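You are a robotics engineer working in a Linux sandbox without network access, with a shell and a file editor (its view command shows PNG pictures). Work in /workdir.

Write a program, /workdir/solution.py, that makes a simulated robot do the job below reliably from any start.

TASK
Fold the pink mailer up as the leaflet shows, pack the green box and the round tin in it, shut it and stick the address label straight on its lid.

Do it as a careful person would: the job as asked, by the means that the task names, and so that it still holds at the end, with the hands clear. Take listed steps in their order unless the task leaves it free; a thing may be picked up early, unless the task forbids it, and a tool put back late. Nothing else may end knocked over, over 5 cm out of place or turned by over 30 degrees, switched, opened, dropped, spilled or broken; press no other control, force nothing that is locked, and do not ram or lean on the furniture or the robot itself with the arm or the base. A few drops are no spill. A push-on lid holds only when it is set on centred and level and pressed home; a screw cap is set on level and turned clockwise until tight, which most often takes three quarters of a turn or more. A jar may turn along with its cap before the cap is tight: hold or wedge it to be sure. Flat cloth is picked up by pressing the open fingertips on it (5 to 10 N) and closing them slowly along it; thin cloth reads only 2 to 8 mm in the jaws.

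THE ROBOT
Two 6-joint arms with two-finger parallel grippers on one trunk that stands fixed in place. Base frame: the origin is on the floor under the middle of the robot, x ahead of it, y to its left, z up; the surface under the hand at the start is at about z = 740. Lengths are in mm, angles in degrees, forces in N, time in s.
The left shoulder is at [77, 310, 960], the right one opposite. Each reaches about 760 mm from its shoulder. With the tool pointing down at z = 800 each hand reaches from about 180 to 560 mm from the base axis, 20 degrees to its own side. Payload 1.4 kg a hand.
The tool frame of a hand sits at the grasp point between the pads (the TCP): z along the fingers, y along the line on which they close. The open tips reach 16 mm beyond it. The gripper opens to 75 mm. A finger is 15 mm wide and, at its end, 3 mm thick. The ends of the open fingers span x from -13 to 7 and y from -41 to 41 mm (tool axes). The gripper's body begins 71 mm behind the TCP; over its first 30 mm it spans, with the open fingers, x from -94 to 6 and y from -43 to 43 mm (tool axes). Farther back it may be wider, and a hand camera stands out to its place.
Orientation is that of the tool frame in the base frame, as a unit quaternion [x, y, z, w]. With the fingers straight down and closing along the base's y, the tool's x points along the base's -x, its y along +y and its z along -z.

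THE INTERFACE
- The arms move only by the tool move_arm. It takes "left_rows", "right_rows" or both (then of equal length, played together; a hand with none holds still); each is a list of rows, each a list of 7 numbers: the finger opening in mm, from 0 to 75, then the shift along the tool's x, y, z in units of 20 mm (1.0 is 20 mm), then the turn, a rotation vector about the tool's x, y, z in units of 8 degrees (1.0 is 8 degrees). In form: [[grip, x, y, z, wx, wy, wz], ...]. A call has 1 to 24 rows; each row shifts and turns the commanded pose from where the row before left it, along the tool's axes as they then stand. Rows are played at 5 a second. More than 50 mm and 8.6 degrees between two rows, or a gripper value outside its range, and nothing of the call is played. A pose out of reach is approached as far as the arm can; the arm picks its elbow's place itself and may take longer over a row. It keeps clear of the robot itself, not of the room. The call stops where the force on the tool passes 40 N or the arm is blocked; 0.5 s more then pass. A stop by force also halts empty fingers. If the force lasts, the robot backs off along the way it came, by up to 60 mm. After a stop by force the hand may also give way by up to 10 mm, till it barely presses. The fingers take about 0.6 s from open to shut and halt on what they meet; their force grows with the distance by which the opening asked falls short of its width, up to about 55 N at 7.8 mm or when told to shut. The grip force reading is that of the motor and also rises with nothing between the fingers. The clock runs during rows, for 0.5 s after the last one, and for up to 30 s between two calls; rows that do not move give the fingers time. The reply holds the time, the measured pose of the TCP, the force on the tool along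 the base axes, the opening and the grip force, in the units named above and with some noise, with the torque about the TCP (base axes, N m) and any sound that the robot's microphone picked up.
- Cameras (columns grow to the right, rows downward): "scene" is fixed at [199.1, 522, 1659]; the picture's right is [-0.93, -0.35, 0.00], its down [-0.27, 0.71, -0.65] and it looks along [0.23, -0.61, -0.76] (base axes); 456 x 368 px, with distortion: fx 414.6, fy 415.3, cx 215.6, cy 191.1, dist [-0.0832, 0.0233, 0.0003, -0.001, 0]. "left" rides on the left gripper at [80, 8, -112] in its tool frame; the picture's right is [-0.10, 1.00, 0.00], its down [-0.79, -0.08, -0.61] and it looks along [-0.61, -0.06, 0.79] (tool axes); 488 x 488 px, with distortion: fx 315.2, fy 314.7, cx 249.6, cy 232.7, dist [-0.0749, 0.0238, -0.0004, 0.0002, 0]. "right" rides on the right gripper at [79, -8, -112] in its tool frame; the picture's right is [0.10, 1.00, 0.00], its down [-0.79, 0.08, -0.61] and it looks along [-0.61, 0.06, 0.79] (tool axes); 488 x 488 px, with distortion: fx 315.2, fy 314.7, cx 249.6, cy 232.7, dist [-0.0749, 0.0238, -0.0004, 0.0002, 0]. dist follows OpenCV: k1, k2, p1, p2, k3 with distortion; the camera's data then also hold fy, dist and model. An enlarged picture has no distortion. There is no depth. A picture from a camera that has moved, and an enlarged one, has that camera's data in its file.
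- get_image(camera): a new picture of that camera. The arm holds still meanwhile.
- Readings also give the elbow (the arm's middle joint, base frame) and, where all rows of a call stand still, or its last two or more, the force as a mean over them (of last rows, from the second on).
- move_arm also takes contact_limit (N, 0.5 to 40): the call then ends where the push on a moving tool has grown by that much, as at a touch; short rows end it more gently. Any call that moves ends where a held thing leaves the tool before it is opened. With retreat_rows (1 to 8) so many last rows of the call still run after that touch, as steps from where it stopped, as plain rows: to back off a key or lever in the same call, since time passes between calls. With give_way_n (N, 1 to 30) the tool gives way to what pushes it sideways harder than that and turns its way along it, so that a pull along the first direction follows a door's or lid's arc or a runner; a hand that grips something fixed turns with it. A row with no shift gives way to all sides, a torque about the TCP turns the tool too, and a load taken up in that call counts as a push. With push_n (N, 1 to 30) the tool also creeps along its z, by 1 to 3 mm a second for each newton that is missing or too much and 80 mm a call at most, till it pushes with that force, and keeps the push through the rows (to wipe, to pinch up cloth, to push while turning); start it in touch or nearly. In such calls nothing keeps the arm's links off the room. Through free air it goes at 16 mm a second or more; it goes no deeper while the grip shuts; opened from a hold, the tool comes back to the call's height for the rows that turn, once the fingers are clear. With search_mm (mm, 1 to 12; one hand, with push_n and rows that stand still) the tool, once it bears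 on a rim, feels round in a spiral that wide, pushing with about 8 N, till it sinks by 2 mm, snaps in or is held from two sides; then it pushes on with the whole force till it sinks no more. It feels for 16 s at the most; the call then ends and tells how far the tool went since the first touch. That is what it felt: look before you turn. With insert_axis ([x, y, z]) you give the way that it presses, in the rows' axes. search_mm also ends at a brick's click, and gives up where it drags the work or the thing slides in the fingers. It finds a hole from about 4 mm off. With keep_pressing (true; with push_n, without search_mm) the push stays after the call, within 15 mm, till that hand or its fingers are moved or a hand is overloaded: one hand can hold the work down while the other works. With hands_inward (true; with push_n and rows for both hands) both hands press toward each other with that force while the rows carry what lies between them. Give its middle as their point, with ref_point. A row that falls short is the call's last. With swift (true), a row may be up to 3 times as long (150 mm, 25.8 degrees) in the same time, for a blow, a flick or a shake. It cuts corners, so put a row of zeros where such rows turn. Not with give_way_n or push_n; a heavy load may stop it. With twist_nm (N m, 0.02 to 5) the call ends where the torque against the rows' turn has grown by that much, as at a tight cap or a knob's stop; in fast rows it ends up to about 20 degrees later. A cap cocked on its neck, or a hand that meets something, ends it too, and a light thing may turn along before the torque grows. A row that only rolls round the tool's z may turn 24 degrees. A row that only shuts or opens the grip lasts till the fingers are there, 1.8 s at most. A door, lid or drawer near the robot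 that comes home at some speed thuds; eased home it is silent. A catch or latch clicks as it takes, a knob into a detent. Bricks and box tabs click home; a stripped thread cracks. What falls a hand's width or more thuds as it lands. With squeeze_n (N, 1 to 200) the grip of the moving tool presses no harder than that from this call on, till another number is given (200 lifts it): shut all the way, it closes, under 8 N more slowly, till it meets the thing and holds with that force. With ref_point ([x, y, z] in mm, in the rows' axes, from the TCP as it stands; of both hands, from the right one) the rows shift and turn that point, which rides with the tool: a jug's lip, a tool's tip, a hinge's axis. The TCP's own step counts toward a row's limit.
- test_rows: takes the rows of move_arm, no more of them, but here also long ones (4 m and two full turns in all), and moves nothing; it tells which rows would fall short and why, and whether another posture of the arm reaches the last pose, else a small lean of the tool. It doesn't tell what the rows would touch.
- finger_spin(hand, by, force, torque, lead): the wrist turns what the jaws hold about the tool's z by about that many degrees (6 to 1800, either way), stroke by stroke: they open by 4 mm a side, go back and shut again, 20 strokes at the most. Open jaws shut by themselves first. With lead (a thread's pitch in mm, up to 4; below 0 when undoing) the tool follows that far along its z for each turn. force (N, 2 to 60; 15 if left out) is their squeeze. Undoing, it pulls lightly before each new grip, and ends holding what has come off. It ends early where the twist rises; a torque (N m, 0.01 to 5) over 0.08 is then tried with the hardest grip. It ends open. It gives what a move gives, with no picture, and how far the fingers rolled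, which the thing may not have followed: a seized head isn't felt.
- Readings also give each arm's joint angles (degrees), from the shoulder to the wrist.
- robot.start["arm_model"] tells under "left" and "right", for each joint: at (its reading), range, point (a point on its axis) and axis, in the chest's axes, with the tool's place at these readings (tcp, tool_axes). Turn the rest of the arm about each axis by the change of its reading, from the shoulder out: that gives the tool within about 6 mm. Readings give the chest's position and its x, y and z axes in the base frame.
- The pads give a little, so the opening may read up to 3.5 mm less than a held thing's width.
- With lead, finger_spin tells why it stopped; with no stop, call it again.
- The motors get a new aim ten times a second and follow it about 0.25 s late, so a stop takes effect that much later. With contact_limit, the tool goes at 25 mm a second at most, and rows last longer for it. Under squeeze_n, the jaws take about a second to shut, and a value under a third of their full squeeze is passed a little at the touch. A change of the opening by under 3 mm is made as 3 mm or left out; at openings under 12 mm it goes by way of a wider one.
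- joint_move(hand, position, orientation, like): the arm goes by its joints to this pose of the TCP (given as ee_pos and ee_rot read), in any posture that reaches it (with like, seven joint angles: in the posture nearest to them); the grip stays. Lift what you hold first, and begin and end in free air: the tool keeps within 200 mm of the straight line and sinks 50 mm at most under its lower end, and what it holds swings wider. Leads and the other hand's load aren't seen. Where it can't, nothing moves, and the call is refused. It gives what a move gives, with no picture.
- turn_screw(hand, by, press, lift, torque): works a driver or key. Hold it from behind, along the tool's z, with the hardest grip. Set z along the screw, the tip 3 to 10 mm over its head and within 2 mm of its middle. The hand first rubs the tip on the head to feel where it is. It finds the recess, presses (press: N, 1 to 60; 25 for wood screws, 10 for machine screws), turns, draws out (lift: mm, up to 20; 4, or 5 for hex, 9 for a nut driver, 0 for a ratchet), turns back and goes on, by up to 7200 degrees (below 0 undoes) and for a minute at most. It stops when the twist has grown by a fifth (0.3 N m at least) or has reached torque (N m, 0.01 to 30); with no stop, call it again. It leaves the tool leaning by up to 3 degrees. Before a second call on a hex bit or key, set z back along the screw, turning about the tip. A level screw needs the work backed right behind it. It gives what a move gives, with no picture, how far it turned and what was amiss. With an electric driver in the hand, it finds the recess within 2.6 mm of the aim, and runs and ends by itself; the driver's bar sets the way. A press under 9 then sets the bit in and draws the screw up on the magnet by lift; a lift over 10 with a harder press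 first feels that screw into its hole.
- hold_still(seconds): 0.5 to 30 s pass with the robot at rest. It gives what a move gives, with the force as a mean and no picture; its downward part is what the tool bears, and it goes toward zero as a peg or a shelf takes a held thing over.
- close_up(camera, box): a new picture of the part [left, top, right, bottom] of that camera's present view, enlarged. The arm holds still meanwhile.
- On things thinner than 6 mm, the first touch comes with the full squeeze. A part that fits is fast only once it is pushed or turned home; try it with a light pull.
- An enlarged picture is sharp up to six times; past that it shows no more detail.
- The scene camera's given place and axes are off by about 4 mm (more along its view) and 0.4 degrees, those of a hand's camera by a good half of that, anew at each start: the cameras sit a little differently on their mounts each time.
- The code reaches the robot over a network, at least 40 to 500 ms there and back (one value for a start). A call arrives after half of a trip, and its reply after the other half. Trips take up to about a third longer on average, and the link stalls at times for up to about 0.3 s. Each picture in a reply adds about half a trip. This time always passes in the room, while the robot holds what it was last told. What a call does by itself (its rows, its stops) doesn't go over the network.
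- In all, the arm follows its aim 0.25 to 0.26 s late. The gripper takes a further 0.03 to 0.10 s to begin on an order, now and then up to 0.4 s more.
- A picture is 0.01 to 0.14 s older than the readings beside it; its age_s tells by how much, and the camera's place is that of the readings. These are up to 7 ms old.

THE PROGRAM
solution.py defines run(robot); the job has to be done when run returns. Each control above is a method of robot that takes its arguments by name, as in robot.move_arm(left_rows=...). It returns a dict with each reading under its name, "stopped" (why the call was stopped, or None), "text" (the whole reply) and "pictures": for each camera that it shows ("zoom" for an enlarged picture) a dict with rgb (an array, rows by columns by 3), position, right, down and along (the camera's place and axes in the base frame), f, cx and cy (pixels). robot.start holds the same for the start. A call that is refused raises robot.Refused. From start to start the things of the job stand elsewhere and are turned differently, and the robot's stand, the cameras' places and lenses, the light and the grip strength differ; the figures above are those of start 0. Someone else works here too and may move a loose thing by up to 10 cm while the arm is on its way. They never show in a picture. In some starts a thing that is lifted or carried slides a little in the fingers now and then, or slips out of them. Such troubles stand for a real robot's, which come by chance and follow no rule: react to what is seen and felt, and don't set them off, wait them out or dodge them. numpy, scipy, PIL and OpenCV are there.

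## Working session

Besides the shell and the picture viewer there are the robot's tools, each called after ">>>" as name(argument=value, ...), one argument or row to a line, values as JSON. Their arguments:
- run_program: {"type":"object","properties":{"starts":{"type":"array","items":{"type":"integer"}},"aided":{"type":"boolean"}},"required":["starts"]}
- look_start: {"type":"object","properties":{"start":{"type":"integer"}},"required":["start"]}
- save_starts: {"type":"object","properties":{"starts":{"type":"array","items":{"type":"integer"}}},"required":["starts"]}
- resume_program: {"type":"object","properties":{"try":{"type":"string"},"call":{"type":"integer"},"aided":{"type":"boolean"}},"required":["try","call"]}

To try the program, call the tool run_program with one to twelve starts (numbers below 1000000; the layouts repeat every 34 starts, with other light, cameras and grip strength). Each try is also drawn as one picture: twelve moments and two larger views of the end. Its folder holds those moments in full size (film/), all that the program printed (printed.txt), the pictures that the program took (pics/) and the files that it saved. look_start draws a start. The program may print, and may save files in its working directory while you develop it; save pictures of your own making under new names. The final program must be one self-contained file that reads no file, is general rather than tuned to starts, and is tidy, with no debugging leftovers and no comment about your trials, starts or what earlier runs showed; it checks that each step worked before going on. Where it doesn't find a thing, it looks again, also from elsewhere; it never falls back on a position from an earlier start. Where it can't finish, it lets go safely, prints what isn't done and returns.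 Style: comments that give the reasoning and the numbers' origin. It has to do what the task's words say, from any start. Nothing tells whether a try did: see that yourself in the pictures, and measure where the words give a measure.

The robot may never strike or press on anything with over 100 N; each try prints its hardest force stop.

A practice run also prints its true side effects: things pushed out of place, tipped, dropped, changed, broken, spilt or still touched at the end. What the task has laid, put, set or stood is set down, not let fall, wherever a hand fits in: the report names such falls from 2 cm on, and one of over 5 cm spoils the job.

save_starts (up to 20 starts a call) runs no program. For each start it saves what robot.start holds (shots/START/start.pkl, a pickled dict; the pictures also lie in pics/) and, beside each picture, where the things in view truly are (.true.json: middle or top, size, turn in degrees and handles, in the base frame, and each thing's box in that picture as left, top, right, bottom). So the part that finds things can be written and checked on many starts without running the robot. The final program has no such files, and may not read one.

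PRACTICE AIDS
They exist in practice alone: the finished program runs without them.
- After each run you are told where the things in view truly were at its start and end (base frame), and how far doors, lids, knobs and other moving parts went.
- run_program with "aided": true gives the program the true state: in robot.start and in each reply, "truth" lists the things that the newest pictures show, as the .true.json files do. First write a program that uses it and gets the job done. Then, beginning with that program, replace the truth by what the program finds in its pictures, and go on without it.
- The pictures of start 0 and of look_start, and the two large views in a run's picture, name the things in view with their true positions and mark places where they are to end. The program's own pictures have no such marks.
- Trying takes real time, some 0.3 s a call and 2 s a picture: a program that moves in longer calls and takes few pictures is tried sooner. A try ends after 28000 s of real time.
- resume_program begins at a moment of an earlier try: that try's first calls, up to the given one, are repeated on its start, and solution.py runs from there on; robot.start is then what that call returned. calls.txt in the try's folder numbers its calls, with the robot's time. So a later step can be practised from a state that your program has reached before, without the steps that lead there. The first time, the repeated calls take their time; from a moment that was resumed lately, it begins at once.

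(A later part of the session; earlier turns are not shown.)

```bash
cd /workdir; cat src/h_ways.py; cat src/z_dev.py | sed -n 1,204p
```

```text
# ---------------------------------------------------------------------------- the hands' ways
# All are given for the left hand in the mailer's axes; the right hand does the mirror image.
# A crease keeps only a little over half of the angle it was bent to, so each is bent well past
# where it is to stay, and held there some seconds.

def along(angle):
    """The direction this far up from the u axis."""
    return vec(cosd(angle), 0, sind(angle))


def aside(angle):
    """The direction this far up from the v axis."""
    return vec(0, cosd(angle), sind(angle))


def touch(point, R, grip, finger, push=(0, 0, 0)):
    """One fingertip at the point: finger 1 is the rear or outer one, -1 the other."""
    arm = finger * grip / 2 * R[:, 1]
    return At(point - arm, R, grip, push, cross(arm, push))


BACK_CREASE, FRONT_CREASE, LID_CREASE = vec(54, 0, 1.4), vec(-54, 0, 1.4), vec(54, 0, 59.4)
WALL, LID = 58.0, 104.0  # height of the walls, length of the lid


def on_base(wall, press=0.0):
    """Holds the base down, clear of the other hand that raises this wall. While the lid swings over
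    the base, the hand stands on the side flap instead."""
    u, v, az, pitch, grip = {"back": (2, 50, 90, 15, 50), "front": (22, 58, 90, 42, 38), "lid": (-15, 174, 180, 10, 36)}[wall]
    return At((u, v, 6 - press / 8), held(az, pitch), grip, (0, 0, -press))


def pinch(press, tilt=0.0):
    """Lifts the lid of the flat blank by a good 10 degrees, which is as far as friction can be trusted.
    One fingertip presses the base, the other squeezes against the back ear's cut edge, and the hand
    leans over the first. The ear bends up too, so the hand is skewed by 11 degrees to bite with the
    finger's outer corner, which the rising edge cannot slip under.
    Gives the hand's place with open jaws, and the leaning way."""
    edge, across, hold = vec(107.5, 99, CARD / 2), rz(11)[:, 0], -press * UP  # the hand flexes 2 mm beyond it
    inner, upright = edge + UP * CARD / 2 - 70 * across, ry(1.5 + tilt) @ held(101, 3)
    way = []
    for angle, grip in zip(np.linspace(3, 19, 6), (62, 59, 59, 56, 56, 56)):
        span = BACK_CREASE + ry(-angle) @ (edge - BACK_CREASE) - inner
        Q = ry(-1 - atand(span[2], span[0]))
        jaws = Q @ across * (span @ Q @ across) / 2
        way.append(At(inner + jaws - 2 * UP, Q @ upright, grip, hold, cross(-jaws, hold) + cross(span, 2 * along(90 + angle))))
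    return At(inner + 37.5 * across - 5 * UP, upright, 75, hold, cross(-20 * across, hold)), way


def under_lid(back, force=1.0, v=62.0, under=1.4):
    """The lower finger under the lid from the side, with `force` times what it takes to hold the back
    wall at this angle. It reaches past the wing, whose crease is too weak to bear the load. As the lid
    rises the hand rolls, until its jaws stand astride the lid. The lid's own crease gives some 10 degrees."""
    lid = back + force * np.interp(back, [12, 45], [0, 10])
    slant, dip = (np.interp(lid, [12, 40, 65, 85], values) for values in ([-20, 10, 35, 45], [38, 28, 12, 0]))
    point = BACK_CREASE + WALL * along(back) + 64 * along(lid) + under * along(lid - 90) + [0, v, 0]
    return touch(point, ry(-lid) @ rz(-slant) @ held(180, 0, dip - 90), np.interp(lid, [35, 85], [60, 45]), 1,
                 force * np.interp(back, [12, 80], [1, 2.2]) * along(lid + 90))


def on_lid(back, grip, lid=None, press=0.0, bend=0.0):
    """Astride the lid's middle, the back wall and the lid at these angles to the table. The hand presses
    down the wall and bends its foot (N mm); it does both at the lid's crease, which so stays straight."""
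    lid, crease = back if lid is None else lid, BACK_CREASE + WALL * along(back) + [0, 20, 0]
    tip, push = crease + 62 * along(lid) + [0, 42, 0], bend / WALL * along(back + 90) - press * along(back)
    return At(tip, held(90, 45, lid - 90), grip, push, cross(crease - tip, push))


def before_front(angle, force, gap=0.0):
    """The front finger's pad under the front wall's edge, and from 90 degrees on its tip on the wall."""
    depth, lean, pitch, grip = (np.interp(angle, [30, 55, 90, 135], values) for values in
                                ([29, 18, 15, 15], [-40, -14, 2, 10], [20, 35, 35, 35], [75, 50, 36, 36]))
    face, way, finger = along(90 - angle), along(-lean), along(90 - lean)
    point = FRONT_CREASE + [0, 35, 0] + 57.5 * along(180 - angle) - 1.4 * face - gap * way
    point -= depth * (finger if angle < 90 + lean else along(180 - angle))
    way = way + np.clip((face @ finger) / (face @ way), -0.8, 0.8) * finger  # friction carries the rest
    return touch(point, held(90, pitch, -lean), grip, -1, force * way / (way @ face))


def on_front(grip, press=0.0, angle=88):
    """Astride the upright front wall, near its top."""
    return At(FRONT_CREASE + [0, 45, 0] + 36 * along(180 - angle), held(90, 42, 90 - angle), grip, (0, 0, -press))


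def behind_flap(flap, mailer, angle, force=0.0, gap=0.0, reach=38):
    """The shut fingers behind an ear or the wing, `reach` from its crease, to sweep it inward."""
    if flap == "wing":
        root, face, R = LID_CREASE + [0, 77, 55], along(180), held(90, 60)
    else:
        lean, back = np.interp(angle, [0, 70], [5, 0]), flap == "back ear"
        wall = mailer.folds["back"] if back else 180 - mailer.folds["front"]
        root = (BACK_CREASE + 10 * along(wall) if back else FRONT_CREASE + 14 * along(wall)) + [0, 85, 0]
        face, R = along(wall + (90 if back else -90)), held(90, 46 if back else 32, lean)
    out, way = face * sind(angle) + aside(0) * cosd(angle), face * cosd(angle) - aside(0) * sind(angle)
    tip = root + reach * out - (gap + np.interp(angle, [0, 45], [3.9, 6.4])) * way
    return At((*tip[:2], max(tip[2], 12)), R, 0, force * way * [1, 1, 0])  # the finger's corner is 5 mm lower


def way_behind(flap, mailer, angle):
    """The way in along the flap's back; an ear's leads down past the side flap."""
    beyond = behind_flap(flap, mailer, angle - 8, gap=11, reach=73)
    return [beyond.off(0, 0, z) for z in ((15, 5) if flap == "wing" else (65, 22))] + [behind_flap(flap, mailer, angle - 8, gap=11)]


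def before_wing(back, force=0.0):
    """The shut fingers come from above before the upright lid's wing, and push it this far back."""
    return At((50 + back, 116, 108), held(90, 25), 0, (force, 0, 0))


SIDE_CREASE = vec(0, 88.3, 1.4)


def outer_finger(v, z, lean, grip, push=(0, 0), u=-26, pitch=17, finger=1):
    """For the side wall the hand comes from the front and leans outward; push is inward and upward."""
    return touch(vec(u, v, z), held(180, pitch, -lean), grip, finger, (0, -push[0], push[1]))


def under_side(outer, reach, depth, lean, grip, force=0.0, **where):
    """The outer finger's pad under the side flap, `reach` from its crease, the tip `depth` further in."""
    point = SIDE_CREASE + reach * aside(outer) + 1.4 * aside(outer - 90) - depth * aside(max(outer, 90 - lean))
    return outer_finger(*point[1:], lean, grip, force * vec(sind(outer), cosd(outer)), **where)


def on_side(outer, top, grip, force=0.0, pitch=19):
    """Astride the side flap at the strip that becomes the wall's top."""
    tip = SIDE_CREASE + WALL * aside(outer) + 4.5 * aside(outer + top) - [28, 0, 0]
    return At(tip, held(180, pitch, outer + top - 90), grip, force * aside(outer - 90))


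# The outer finger stands the outer wall up while the inner one bends the flap over into the box;
# then the jaws close on both walls, and the inner wall's tabs go home in the base's slots.
ROLL_UP = [outer_finger(178, 120, 35, 10, finger=-1), outer_finger(180, 92, 42, 20, finger=-1),
           outer_finger(160, 66, 46, 40, finger=-1), outer_finger(153, 28, 46, 50),
           under_side(44, WALL, 15, 46, 50, 1), under_side(60, WALL, 12, 46, 50, 2),
           under_side(75, WALL, 11, 44, 50, 2.5, pitch=20), under_side(90, WALL, 10, 38, 48, 3, u=-20, pitch=22)]
ROLL_IN = [outer_finger(90, z, lean, grip, push, u=-20, pitch=22) for z, lean, grip, push in (
    (45, 20, 44, (2, -2)), (36, 8, 44, (1, -2)), (26, 0, 37, (0, -1.5)), (14, 0, 32, (0, 0)), (14, 0, 20, (0, 0)), (15, 0, 10, (0, 0)))]


def on_roll(z, grip, press=0.0):
    return At((-17, 85, z), held(180, 21), grip, (0, 0, -press))


def on_tuck(tuck, grip, press=0.0, share=0.0, pitch=15):
    """Astride the tuck flap of the upright lid. With share 1 the hand bends the tuck's crease with
    250 N mm, and leans on the lid so that the lid's own crease stays as it is."""
    lid = 90 + 6 * share
    ridge = LID_CREASE + [0, 26, 0] + LID * along(lid)
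    tip, push = ridge + 35 * along(lid + tuck), -press * along(lid) - share * along(lid + 90)
    return At(tip, held(90, pitch, lid + tuck - 90), grip, push, cross(ridge - tip, push) - [0, 250 * share, 0])


def over_ridge(lid, tuck, lean, grip, on_tuck=0.0, on_lid=0.0, squeezed=0.0, reach=36):
    """The jaws over the ridge between lid and tuck, the front fingertip on the tuck. It gives both
    creases these torques (N mm), until the jaws' squeeze takes the tuck's over (squeezed = 1)."""
    bearing = 90 + lid + tuck
    point = LID_CREASE + [0, 26, 0] + LID * along(90 + lid) + reach * along(bearing) + 1.4 * along(bearing - 90)
    across = on_tuck / reach
    lengthwise = (on_lid - across * (reach + LID * cosd(tuck))) / (LID * sind(max(tuck, 20)))
    at = touch(point, held(90, 15, lean), grip, -1, (1 - squeezed) * (across * along(bearing + 90) + lengthwise * along(bearing)))
    return at.but(push=at.push - UP * squeezed * on_lid / max(54 - at.tip[0], 40))


def atop_lid(lid, lean, grip, force):
    """The rear fingertip on the lid, 72 mm from its crease."""
    point = LID_CREASE + [0, 26, 0] + 72 * along(90 + lid) + 1.4 * along(lid)
    return touch(point, held(90, 15, lean), grip, 1, force * along(180 + lid))


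# The tuck must point back at the lid by 115 degrees or so to pass inside the front wall.
SHUTTING = [[over_ridge(6, 50, 0, 60, 60, 110), over_ridge(12, 62, 0, 60, 150, 200), over_ridge(18, 76, 0, 60, 230, 230),
             over_ridge(25, 95, -2, 52, 250, 250)],
            [over_ridge(28, 112, -2, 42, 220, 250, 0.5, 32)] + [over_ridge(34, 118, 2, 34, 220, 230, 1, 32)] * 2,
            [over_ridge(lid, tuck, lean, 34, 250, 200, 1, 32) for lid, tuck, lean in ((48, 118, 16), (60, 118, 28), (71, 116, 36))],
            [atop_lid(72, 25, 48, 3.5), atop_lid(74, 5, 60, 4), atop_lid(80, -4, 60, 4)], [atop_lid(90, -6, 60, 7)]]


def at_label(depth, z, grip, lean=60):
    """In the label's axes: the fingertips this far in from its near edge, the hand laid back."""
    return At((depth - 40, 0, z), held(90, 0, lean), grip)


# ---------------------------------------------------------------- development aids
import pickle, os, sys, time, glob, traceback, json
np.set_printoptions(precision=1, suppress=True, linewidth=220)
_log = open('log.txt', 'w', buffering=1)
def log(*a): _log.write(' '.join(map(str, a)) + '\n')
NAMES = {'front':'front wall','back':'back wall','lid':'lid','tuck':'tuck flap'}
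SHORT = {'front':'F','back':'B','lid':'lid','tuck':'tuck'}
for _s in SIDES:
    for _a,_b,_k in (('front ear','front ear','fe'),('back ear','back ear','be'),('outer','outer wall','o'),('top','wall top','t'),('inner','inner wall','i'),('wing','lid wing','w')):
        NAMES[f'{_s} {_a}'] = f'{_s} {_b}'; SHORT[f'{_s} {_a}'] = _s[0].upper()+_k
class Dev: fresh = set(); moved = 0; job = None; truth = {}; n = 0; gauge = None; t = 0; shots = 0
def true_place():
    m = Dev.truth.get('pink mailer')
    return None if m is None else gauged(vec(*m['centre'][:2], m['yaw'] + 90))
def gauged(p):
    if Dev.gauge is None: return p
    a, b = Dev.gauge; d = rz(b[2] - a[2])[:2, :2] @ (p[:2] - a[:2]) + b[:2]
    return vec(*d, p[2] + b[2] - a[2])
def true_folds(): return {k: Dev.truth['pink mailer ' + n]['now'] for k, n in NAMES.items() if 'pink mailer ' + n in Dev.fresh}
def fold_line(f): return ' '.join(f'{SHORT[k]}={v:.0f}' for k, v in f.items() if k in SHORT and abs(v) > 0.6)
def truth_line():
    m = Dev.truth.get('pink mailer')
    return (f"{true_place()} tilt {m['tilt']} " if m else '') + fold_line(true_folds()) + ' ?' + ','.join(SHORT[k] for k in NAMES if k not in true_folds())
class Counting:
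    def __init__(s, robot): s._r = robot; s.start = robot.start; s.Refused = robot.Refused
    def __getattr__(s, k):
        f = getattr(s._r, k)
        def g(**kw):
            try: r = f(**kw)
            except s.Refused as e: log('    ! refused', k, str(e)[:200]); raise
            Dev.n += 1; Dev.t = r.get('t', Dev.t)
            if 't' in r: Dev.moved = Dev.n
            if 't' in r and k not in ('get_image', 'close_up'): Dev.fresh = set()
            if r.get('truth') is not None and r.get('pictures'): Dev.truth.update({t['name']: t for t in r['truth']}); Dev.fresh = Dev.fresh | {t['name'] for t in r['truth']}
            if k in ('move_arm', 'joint_move', 'hold_still'):
                for line in r['text'].split('\n'):
                    if not line.startswith(('t:', 'stops so far', 'left_', 'right_', 'left joints', 'right joints', 'chest')): log('    !', line[:230])
            return r
        return g
_play = Hands.play
def _logged_play(self, tracks, **options):
    out = _play(self, tracks, **options); m = Dev.job.mailer if Dev.job else None
    o, M = (m.origin, m.R) if m else (np.zeros(3), np.eye(3))
    where = [f.name for f in traceback.extract_stack()[:-1] if f.name not in ('play', 'move', '<module>', 'run', 'main', 'do', '<lambda>', 'go', 'reach', 'insist', 'face', 'dev_run')][-2:]
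    for s, tr in tracks.items():
        p, Rr = self.pose(s); a = tr.way[-1]
        log(f"#{Dev.n} {self.reply['t']} {'/'.join(where)} {s[0].upper()}{len(tr.way)} at {M.T@(p-o)} d {M.T@(p-a.tip)} r {M.T@turn_of(Rr@a.R.T)} F {M.T@self.reply[s+'_contact_force']}{' w %.1f' % self.width(s) if a.grip < 74 else ''}{' g %.0f' % self.reply[s+'_grip_force'] if a.grip < 1 and self.width(s) > 1 else ''}", out[1] or '')
        LAGS.append((s, tr.aims[-1], self.joints(s), tr.aims[-1] - tr.aims[max(-2, -len(tr.aims))], norm(a.push), self.trim[s], self.slack[s], where[-1], Dev.n))
    return out
LAGS = []
Hands.play = _logged_play
def scene_shot(j, tag='', half=190, centre=None):
    sc = Dev.scene; d = np.array([sc['right'], sc['down'], sc['along']]) @ ((j.mailer.at(20, 0, 50) if centre is None else centre) - sc['position'])
    x, y, w = sc['cx'] + sc['f']*d[0]/d[2], sc['cy'] + sc['f']*d[1]/d[2], sc['f']*half/d[2]
    r = j.hands.robot.close_up(camera='scene', box=[max(0,x-w), max(0,y-w*.8), min(455,x+w), min(367,y+w*.8)])
    cv2.imwrite(f'v{Dev.n:03d}{tag}.jpg', r['pictures']['zoom']['rgb'][..., ::-1]); log(f'#{Dev.n}   >> {tag}', truth_line())
def slim(view):
    d = dict(vars(view))
    for k in ('tint', 'pink', 'dark', 'border', 'votes', 'tree'): d.pop(k, None)
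    return d
def begin(robot, cls):
    Dev.scene = {k: v for k, v in robot.start['pictures']['scene'].items() if k != 'rgb'}
    Dev.truth = {t['name']: t for t in robot.start.get('truth') or []}
    Dev.job = cls(Counting(robot)); return Dev.job

DRY = bool(os.environ.get('DRY'))
class Pk(pickle.Pickler):
    def persistent_id(s, o):
        if isinstance(o, type) and o.__module__ == Job.__module__: return o.__name__
        if isinstance(o, Counting): return 'robot'
        if isinstance(o, View): return ('view', slim(o))
def unpk(path, robot):
    class U(pickle.Unpickler):
        def persistent_load(s, k):
            if not isinstance(k, tuple): return robot if k == 'robot' else globals()[k]
            d = k[1]; return View(dict(rgb=d['rgb'], position=d['eye'], right=d['R'][:, 0], down=d['R'][:, 1], along=d['R'][:, 2], f=d['focal'][0], fy=d['focal'][1], cx=d['middle'][0], cy=d['middle'][1], dist=d['dist']), d['robot'])
    return U(open(path, 'rb')).load()
def thing_truth(name):
    t = Dev.truth.get({'tin': 'round tin', 'label': 'address label'}.get(name, name))
    return None if t is None else vec(*gauged(vec(*t['centre'][:2], t['yaw'] + 90 * (name == 'label'))), t['centre'][2])
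class DevJob(Job):
    cheat = True; extra = False
    def look(self, side, az=125):
        if DRY:
            self.face(side, self.mailer.at(20, 0, 30), az, 15, distance=400); M_[0] = self.mailer; return
        return super().look(side, az)
    def measure(self, views):
        prior = self.mailer; t0 = time.process_time()
        got = Job.measure(self, views); side = views[0].side; dt = time.process_time() - t0
        rec = dict(n=Dev.n, step=Dev.step, views=[slim(v) for v in views], prior=(prior.place, prior.folds), holds=dict(self.holds), worked=set(self.worked), locked=set(self.locked))
        if Dev.aided:
            if len(true_folds()) < len(NAMES): self.hands.robot.get_image(camera='scene')
            tp, tf = true_place(), true_folds(); tp[2] = prior.yaw + wrap(tp[2] - prior.yaw, 180)
            rec['truth'] = tp, tf, Dev.truth['pink mailer']['tilt'], Dev.truth['pink mailer']['centre'][2]
            bad = {SHORT[k]: round(got.folds[k] - v) for k, v in tf.items() if abs(got.folds[k] - v) > 5}
            log(f'#{Dev.n} LOOK {side[0]} sup {got.support:.2f} err', np.round(got.place - tp), str(bad).replace("'", ''), 'moved', np.round(tp - prior.place), 'true', truth_line(), f'| {dt:.1f}s')
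        else: log(f'#{Dev.n} LOOK {side[0]} sup {got.support:.2f} moved', np.round(got.place - prior.place), got.place, fold_line(got.folds), f'| {dt:.1f}s')
        rec['got'] = got.place, got.folds
        for v in rec['views']: v['rgb'] = cv2.imencode('.png', v['rgb'])[1]
        pickle.dump(rec, open(f'look{Dev.n:04d}.pkl', 'wb'))
        return got
    def astray(self, side): return not DRY and super().astray(side)
    def seat_tabs(self, side): return super().seat_tabs(side) or DRY
    def gone(self, block): return not DRY and super().gone(block)
    def inside(self, name):
        if DRY: self.look('left', 100); return name not in self.bench.blocks
        out = super().inside(name); log('   INSIDE', name, out); return out
    def label_on_lid(self):
        if DRY: Dev.lab = getattr(Dev, 'lab', 0) + 1; return vec(0, 0, 0) if Dev.lab > 1 else None
        out = super().label_on_lid(); log('   LABEL', out); return out
    def peek(self, tag=''):
        if tag == 'held' and not DRY: pickle.dump(dict(view=slim(self.hands.view('right')), pose=self.hands.pose('right'), place=self.mailer.place), open('held.pkl', 'wb')); return
        if DRY or not Dev.aided: return
        if tag: return scene_shot(self, tag)
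        im = self.hands.robot.get_image(camera='scene')['pictures']['scene']['rgb']; log(f'#{Dev.n}   >>', truth_line())
        sc = Dev.scene; d = np.array([sc['right'], sc['down'], sc['along']]) @ (self.mailer.at(20, 0, 70) - sc['position'])
        x, y = int(np.clip(sc['cx'] + sc['f']*d[0]/d[2], 95, 360)), int(np.clip(sc['cy'] + sc['f']*d[1]/d[2], 85, 282))
        cv2.imwrite(f'v{Dev.n:03d}.jpg', cv2.resize(np.asarray(im)[y-85:y+85, x-95:x+95, ::-1], None, fx=2.5, fy=2.5, interpolation=cv2.INTER_CUBIC))
    def find(self, name):
        if DRY:
            b = self.bench.blocks[name]; self.face('right' if name == 'label' else 'left', b.centre, 170, 12, distance=330); return b
        b = super().find(name); log(f'#{Dev.n} FIND', name, b.centre, round(b.yaw, 1), round(b.misfit, 2), 'true', thing_truth(name)); return b
    def best_place(self, needs, skip=()):
        t0 = time.process_time(); p, c = super().best_place(needs, skip); log('   PLAN', self.mailer.place, '->', p, f'cost {c:.0f}', skip, f'{time.process_time()-t0:.1f}s'); return p, c
    def choose(self, options, first=None, **kw):
        side, place = super().choose(options, first, **kw); c = self.place_costs(place[None], options[side], ())[0]
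        if c > 20: log('   CHOSE', Dev.k, side, place, f'cost {c:.0f}', ' '.join(f'{k}{s[0]}:{self.why(s, at.into(s, *level(place)))}' for k, (s, at) in enumerate(options[side]) if self.strain(s, at.into(s, *level(place))) > 8), 'rim %.0f' % min(self.bench.gap(self.outline(self.mailer.place + f * (place - self.mailer.place))) for f in (.3, .65, 1)))
        return side, place
    def why(self, s, at):
        arm = self.hands.arm[s]; q = arm.solve(at.tip, at.R); aims = q + np.outer([0, .5, 1], arm.lead(q, at.push, at.twist)); sp = arm_at(arm.real(q), at.grip)
        g = {'J': arm.margin(aims).min() * 2, 'body': body_gap(arm.chain(aims)).min() + 5, 'field': self.bench.gap(sp, list(self.bench.blocks))} | {k[:4]: b.gap(sp) for k, b in self.bench.blocks.items()}
        return ','.join(f'{k}{v / 2 if k == "J" else v - 5 * (k == "body"):.0f}' for k, v in g.items() if v < 16)
    def best_slide(self, name, room):
        at, shift = super().best_slide(name, room); log('   SLIDE', name, at.tip, shift, at.R[:, 2] * 10); return at, shift
    def best_grip(self, name):
        out = super().best_grip(name); log('   GRIP', name, out[0].R[:, 2] * 10, out[1:]); return out
    def travel(self, side, goal):
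        try: super().travel(side, goal)
        except Failed as e:
            q = self.hands.arm[side].solve(goal.tip, goal.R)
            log('   ! travel:', e, 'margin %.0f' % self.hands.arm[side].margin(q), 'gaps', self.gaps(side, q[None], [goal.grip])[0], 'from', self.gaps(side, self.hands.joints(side)[None], [self.hands.width(side)])[0]); raise
    def look_round(self):
        if not DRY:
            super().look_round()
            t = Dev.truth.get('pink mailer')
            if t: Dev.gauge = vec(*t['centre'][:2], t['yaw'] + 90), self.mailer.place
            log('SURVEY', self.mailer.place, 'gauge', Dev.gauge, 'edge', self.bench.edge, {k: (b.centre, round(b.yaw)) for k, b in self.bench.blocks.items()}); return
        T = Dev.truth; self.mailer = M_[0]
        for a in self.hands.arm.values(): a.errors = a.errors * 0
        for s in SIDES: self.hands.anchor(s)
        x0 = max(self.mailer.points('rim')[:, 0].max() + 10, 550); C = Bench.CELLS
        self.bench = Bench(np.where((C[:, 0] > x0) & (C[:, 1] > -350) & (C[:, 1] < 40), 20 + 2.2 * (C[:, 0] - x0), 0), min(190, self.mailer.points('rim')[:, 0].min()))
        real = sorted(f for f in glob.glob('/workdir/runs/*/ck0.pkl') if int(f.split('start')[1].split('/')[0]) % 34 == int(sys.argv[1]) and f >= '/workdir/runs/097')
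        if real:
            o = unpk(real[-1], None)[0]; self.bench = o.bench; M_[0] = self.mailer = o.mailer.folded({}); log('REAL', real[-1]); return
        for k in THINGS:
            t = thing_truth(k); self.bench.note(k, Block((*t[:2], TABLE + THINGS[k][1]), t[2], THINGS[k][0]))
def dev_run(robot, upto=None, cheat=True, extra=False, tries=2):
    resume = robot.start['t'] > 1; Job.TRIES = tries
    if resume:
        key = lambda r: vec(r['t'], *r['left_joint angles'], *r['right_joint angles'])
        cks = [(norm(np.load(f) - key(robot.start)), -os.path.getmtime(f), f[:-4]) for f in glob.glob('/workdir/runs/*/ck*.npy')]
        d, _, path = min(cks); log('RESUME', path, round(d, 1))
        c = Counting(robot); j, d = unpk(path + '.pkl', c); Dev.job = j
        for k, v in d.items(): setattr(Dev, k, v)
        Dev.n = Dev.moved = d.get('moved', Dev.n - 1); j.mailer = j.mailer.folded({}); vars(j).setdefault("pressed", False)
        for a in ('worked', 'locked'): vars(j).setdefault(a, set())
        j.hands.short = 0
    else:
        j = begin(robot, DevJob); Dev.k = 0; Dev.step = 'survey'
    Dev.aided = robot.start.get('truth') is not None; j.cheat = cheat and Dev.aided; j.extra = extra
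    try:
        if not resume: j.look_round()
        for k, step in enumerate(j.steps()):
            if k < Dev.k: continue
            Dev.k, Dev.step = k, step[0]
            if not DRY: Pk(open(f'ck{k}.pkl', 'wb')).dump((j, {a: getattr(Dev, a) for a in ('k', 'n', 'gauge', 'truth', 'scene', 't', 'step', 'moved')}))
            if not DRY: r = j.hands.reply; np.save(f'ck{k}.npy', vec(r['t'], *r['left_joint angles'], *r['right_joint angles']))
            if k == upto: break
            log(f'#{Dev.n} {Dev.t} ===== ck{k} @{Dev.moved}', step[0]); j.insist(*step)
        log(f'#{Dev.n} {Dev.t} ===== END @{Dev.moved} cpu {time.process_time():.0f}')
    except Failed as e: log('===== FAILED', e); print('FAILED', e)
    except Exception: log(traceback.format_exc()); print(traceback.format_exc()[-300:])
    pickle.dump(LAGS, open('lags.pkl', 'wb'))
_print = print
def print(*a): log('   PRINT', *a); _print(*a)
M_ = [None]
def resumed(robot):
    key = lambda r: vec(r['t'], *r['left_joint angles'], *r['right_joint angles'])
    d, _, path = min((norm(np.load(f) - key(robot.start)), -os.path.getmtime(f), f[:-4]) for f in glob.glob('/workdir/runs/*/ck*.npy'))
    log('RESUME', path, round(d, 1)); j, d = unpk(path + '.pkl', Counting(robot)); Dev.job = j
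    for k, v in d.items(): setattr(Dev, k, v)
    Dev.n = Dev.moved = d.get('moved', Dev.n - 1); Dev.aided = robot.start.get('truth') is not None; j.cheat = Dev.aided; j.hands.short = 0
    return j
def tip_shot(j, side, finger=0, half=60, tag=''):
    g = j.hands.width(side) / 2 * finger; x, y = 249.6 + 315 * (g + 8 * (1 if side == 'right' else -1)) / 150, 232.7 - 315 * 0.1
    if not hasattr(Dev, 'mount'): Dev.mount = {}
    if side not in Dev.mount: Dev.mount[side] = j.hands.view(side)
    v = Dev.mount[side]; v.eye, v.R = j.hands.arm[side].camera(j.hands.joints(side), v.mount); p, R = j.hands.pose(side)
    x, y = v.project(p + g * R[:, 1])
    r = j.hands.robot.close_up(camera=side, box=[max(0, x - half), max(0, y - half), min(487, x + half), min(487, y + half)])
    cv2.imwrite(f'v{Dev.n:03d}{tag}.jpg', r['pictures']['zoom']['rgb'][..., ::-1]); log(f'#{Dev.n}   >> {tag}', truth_line())
```

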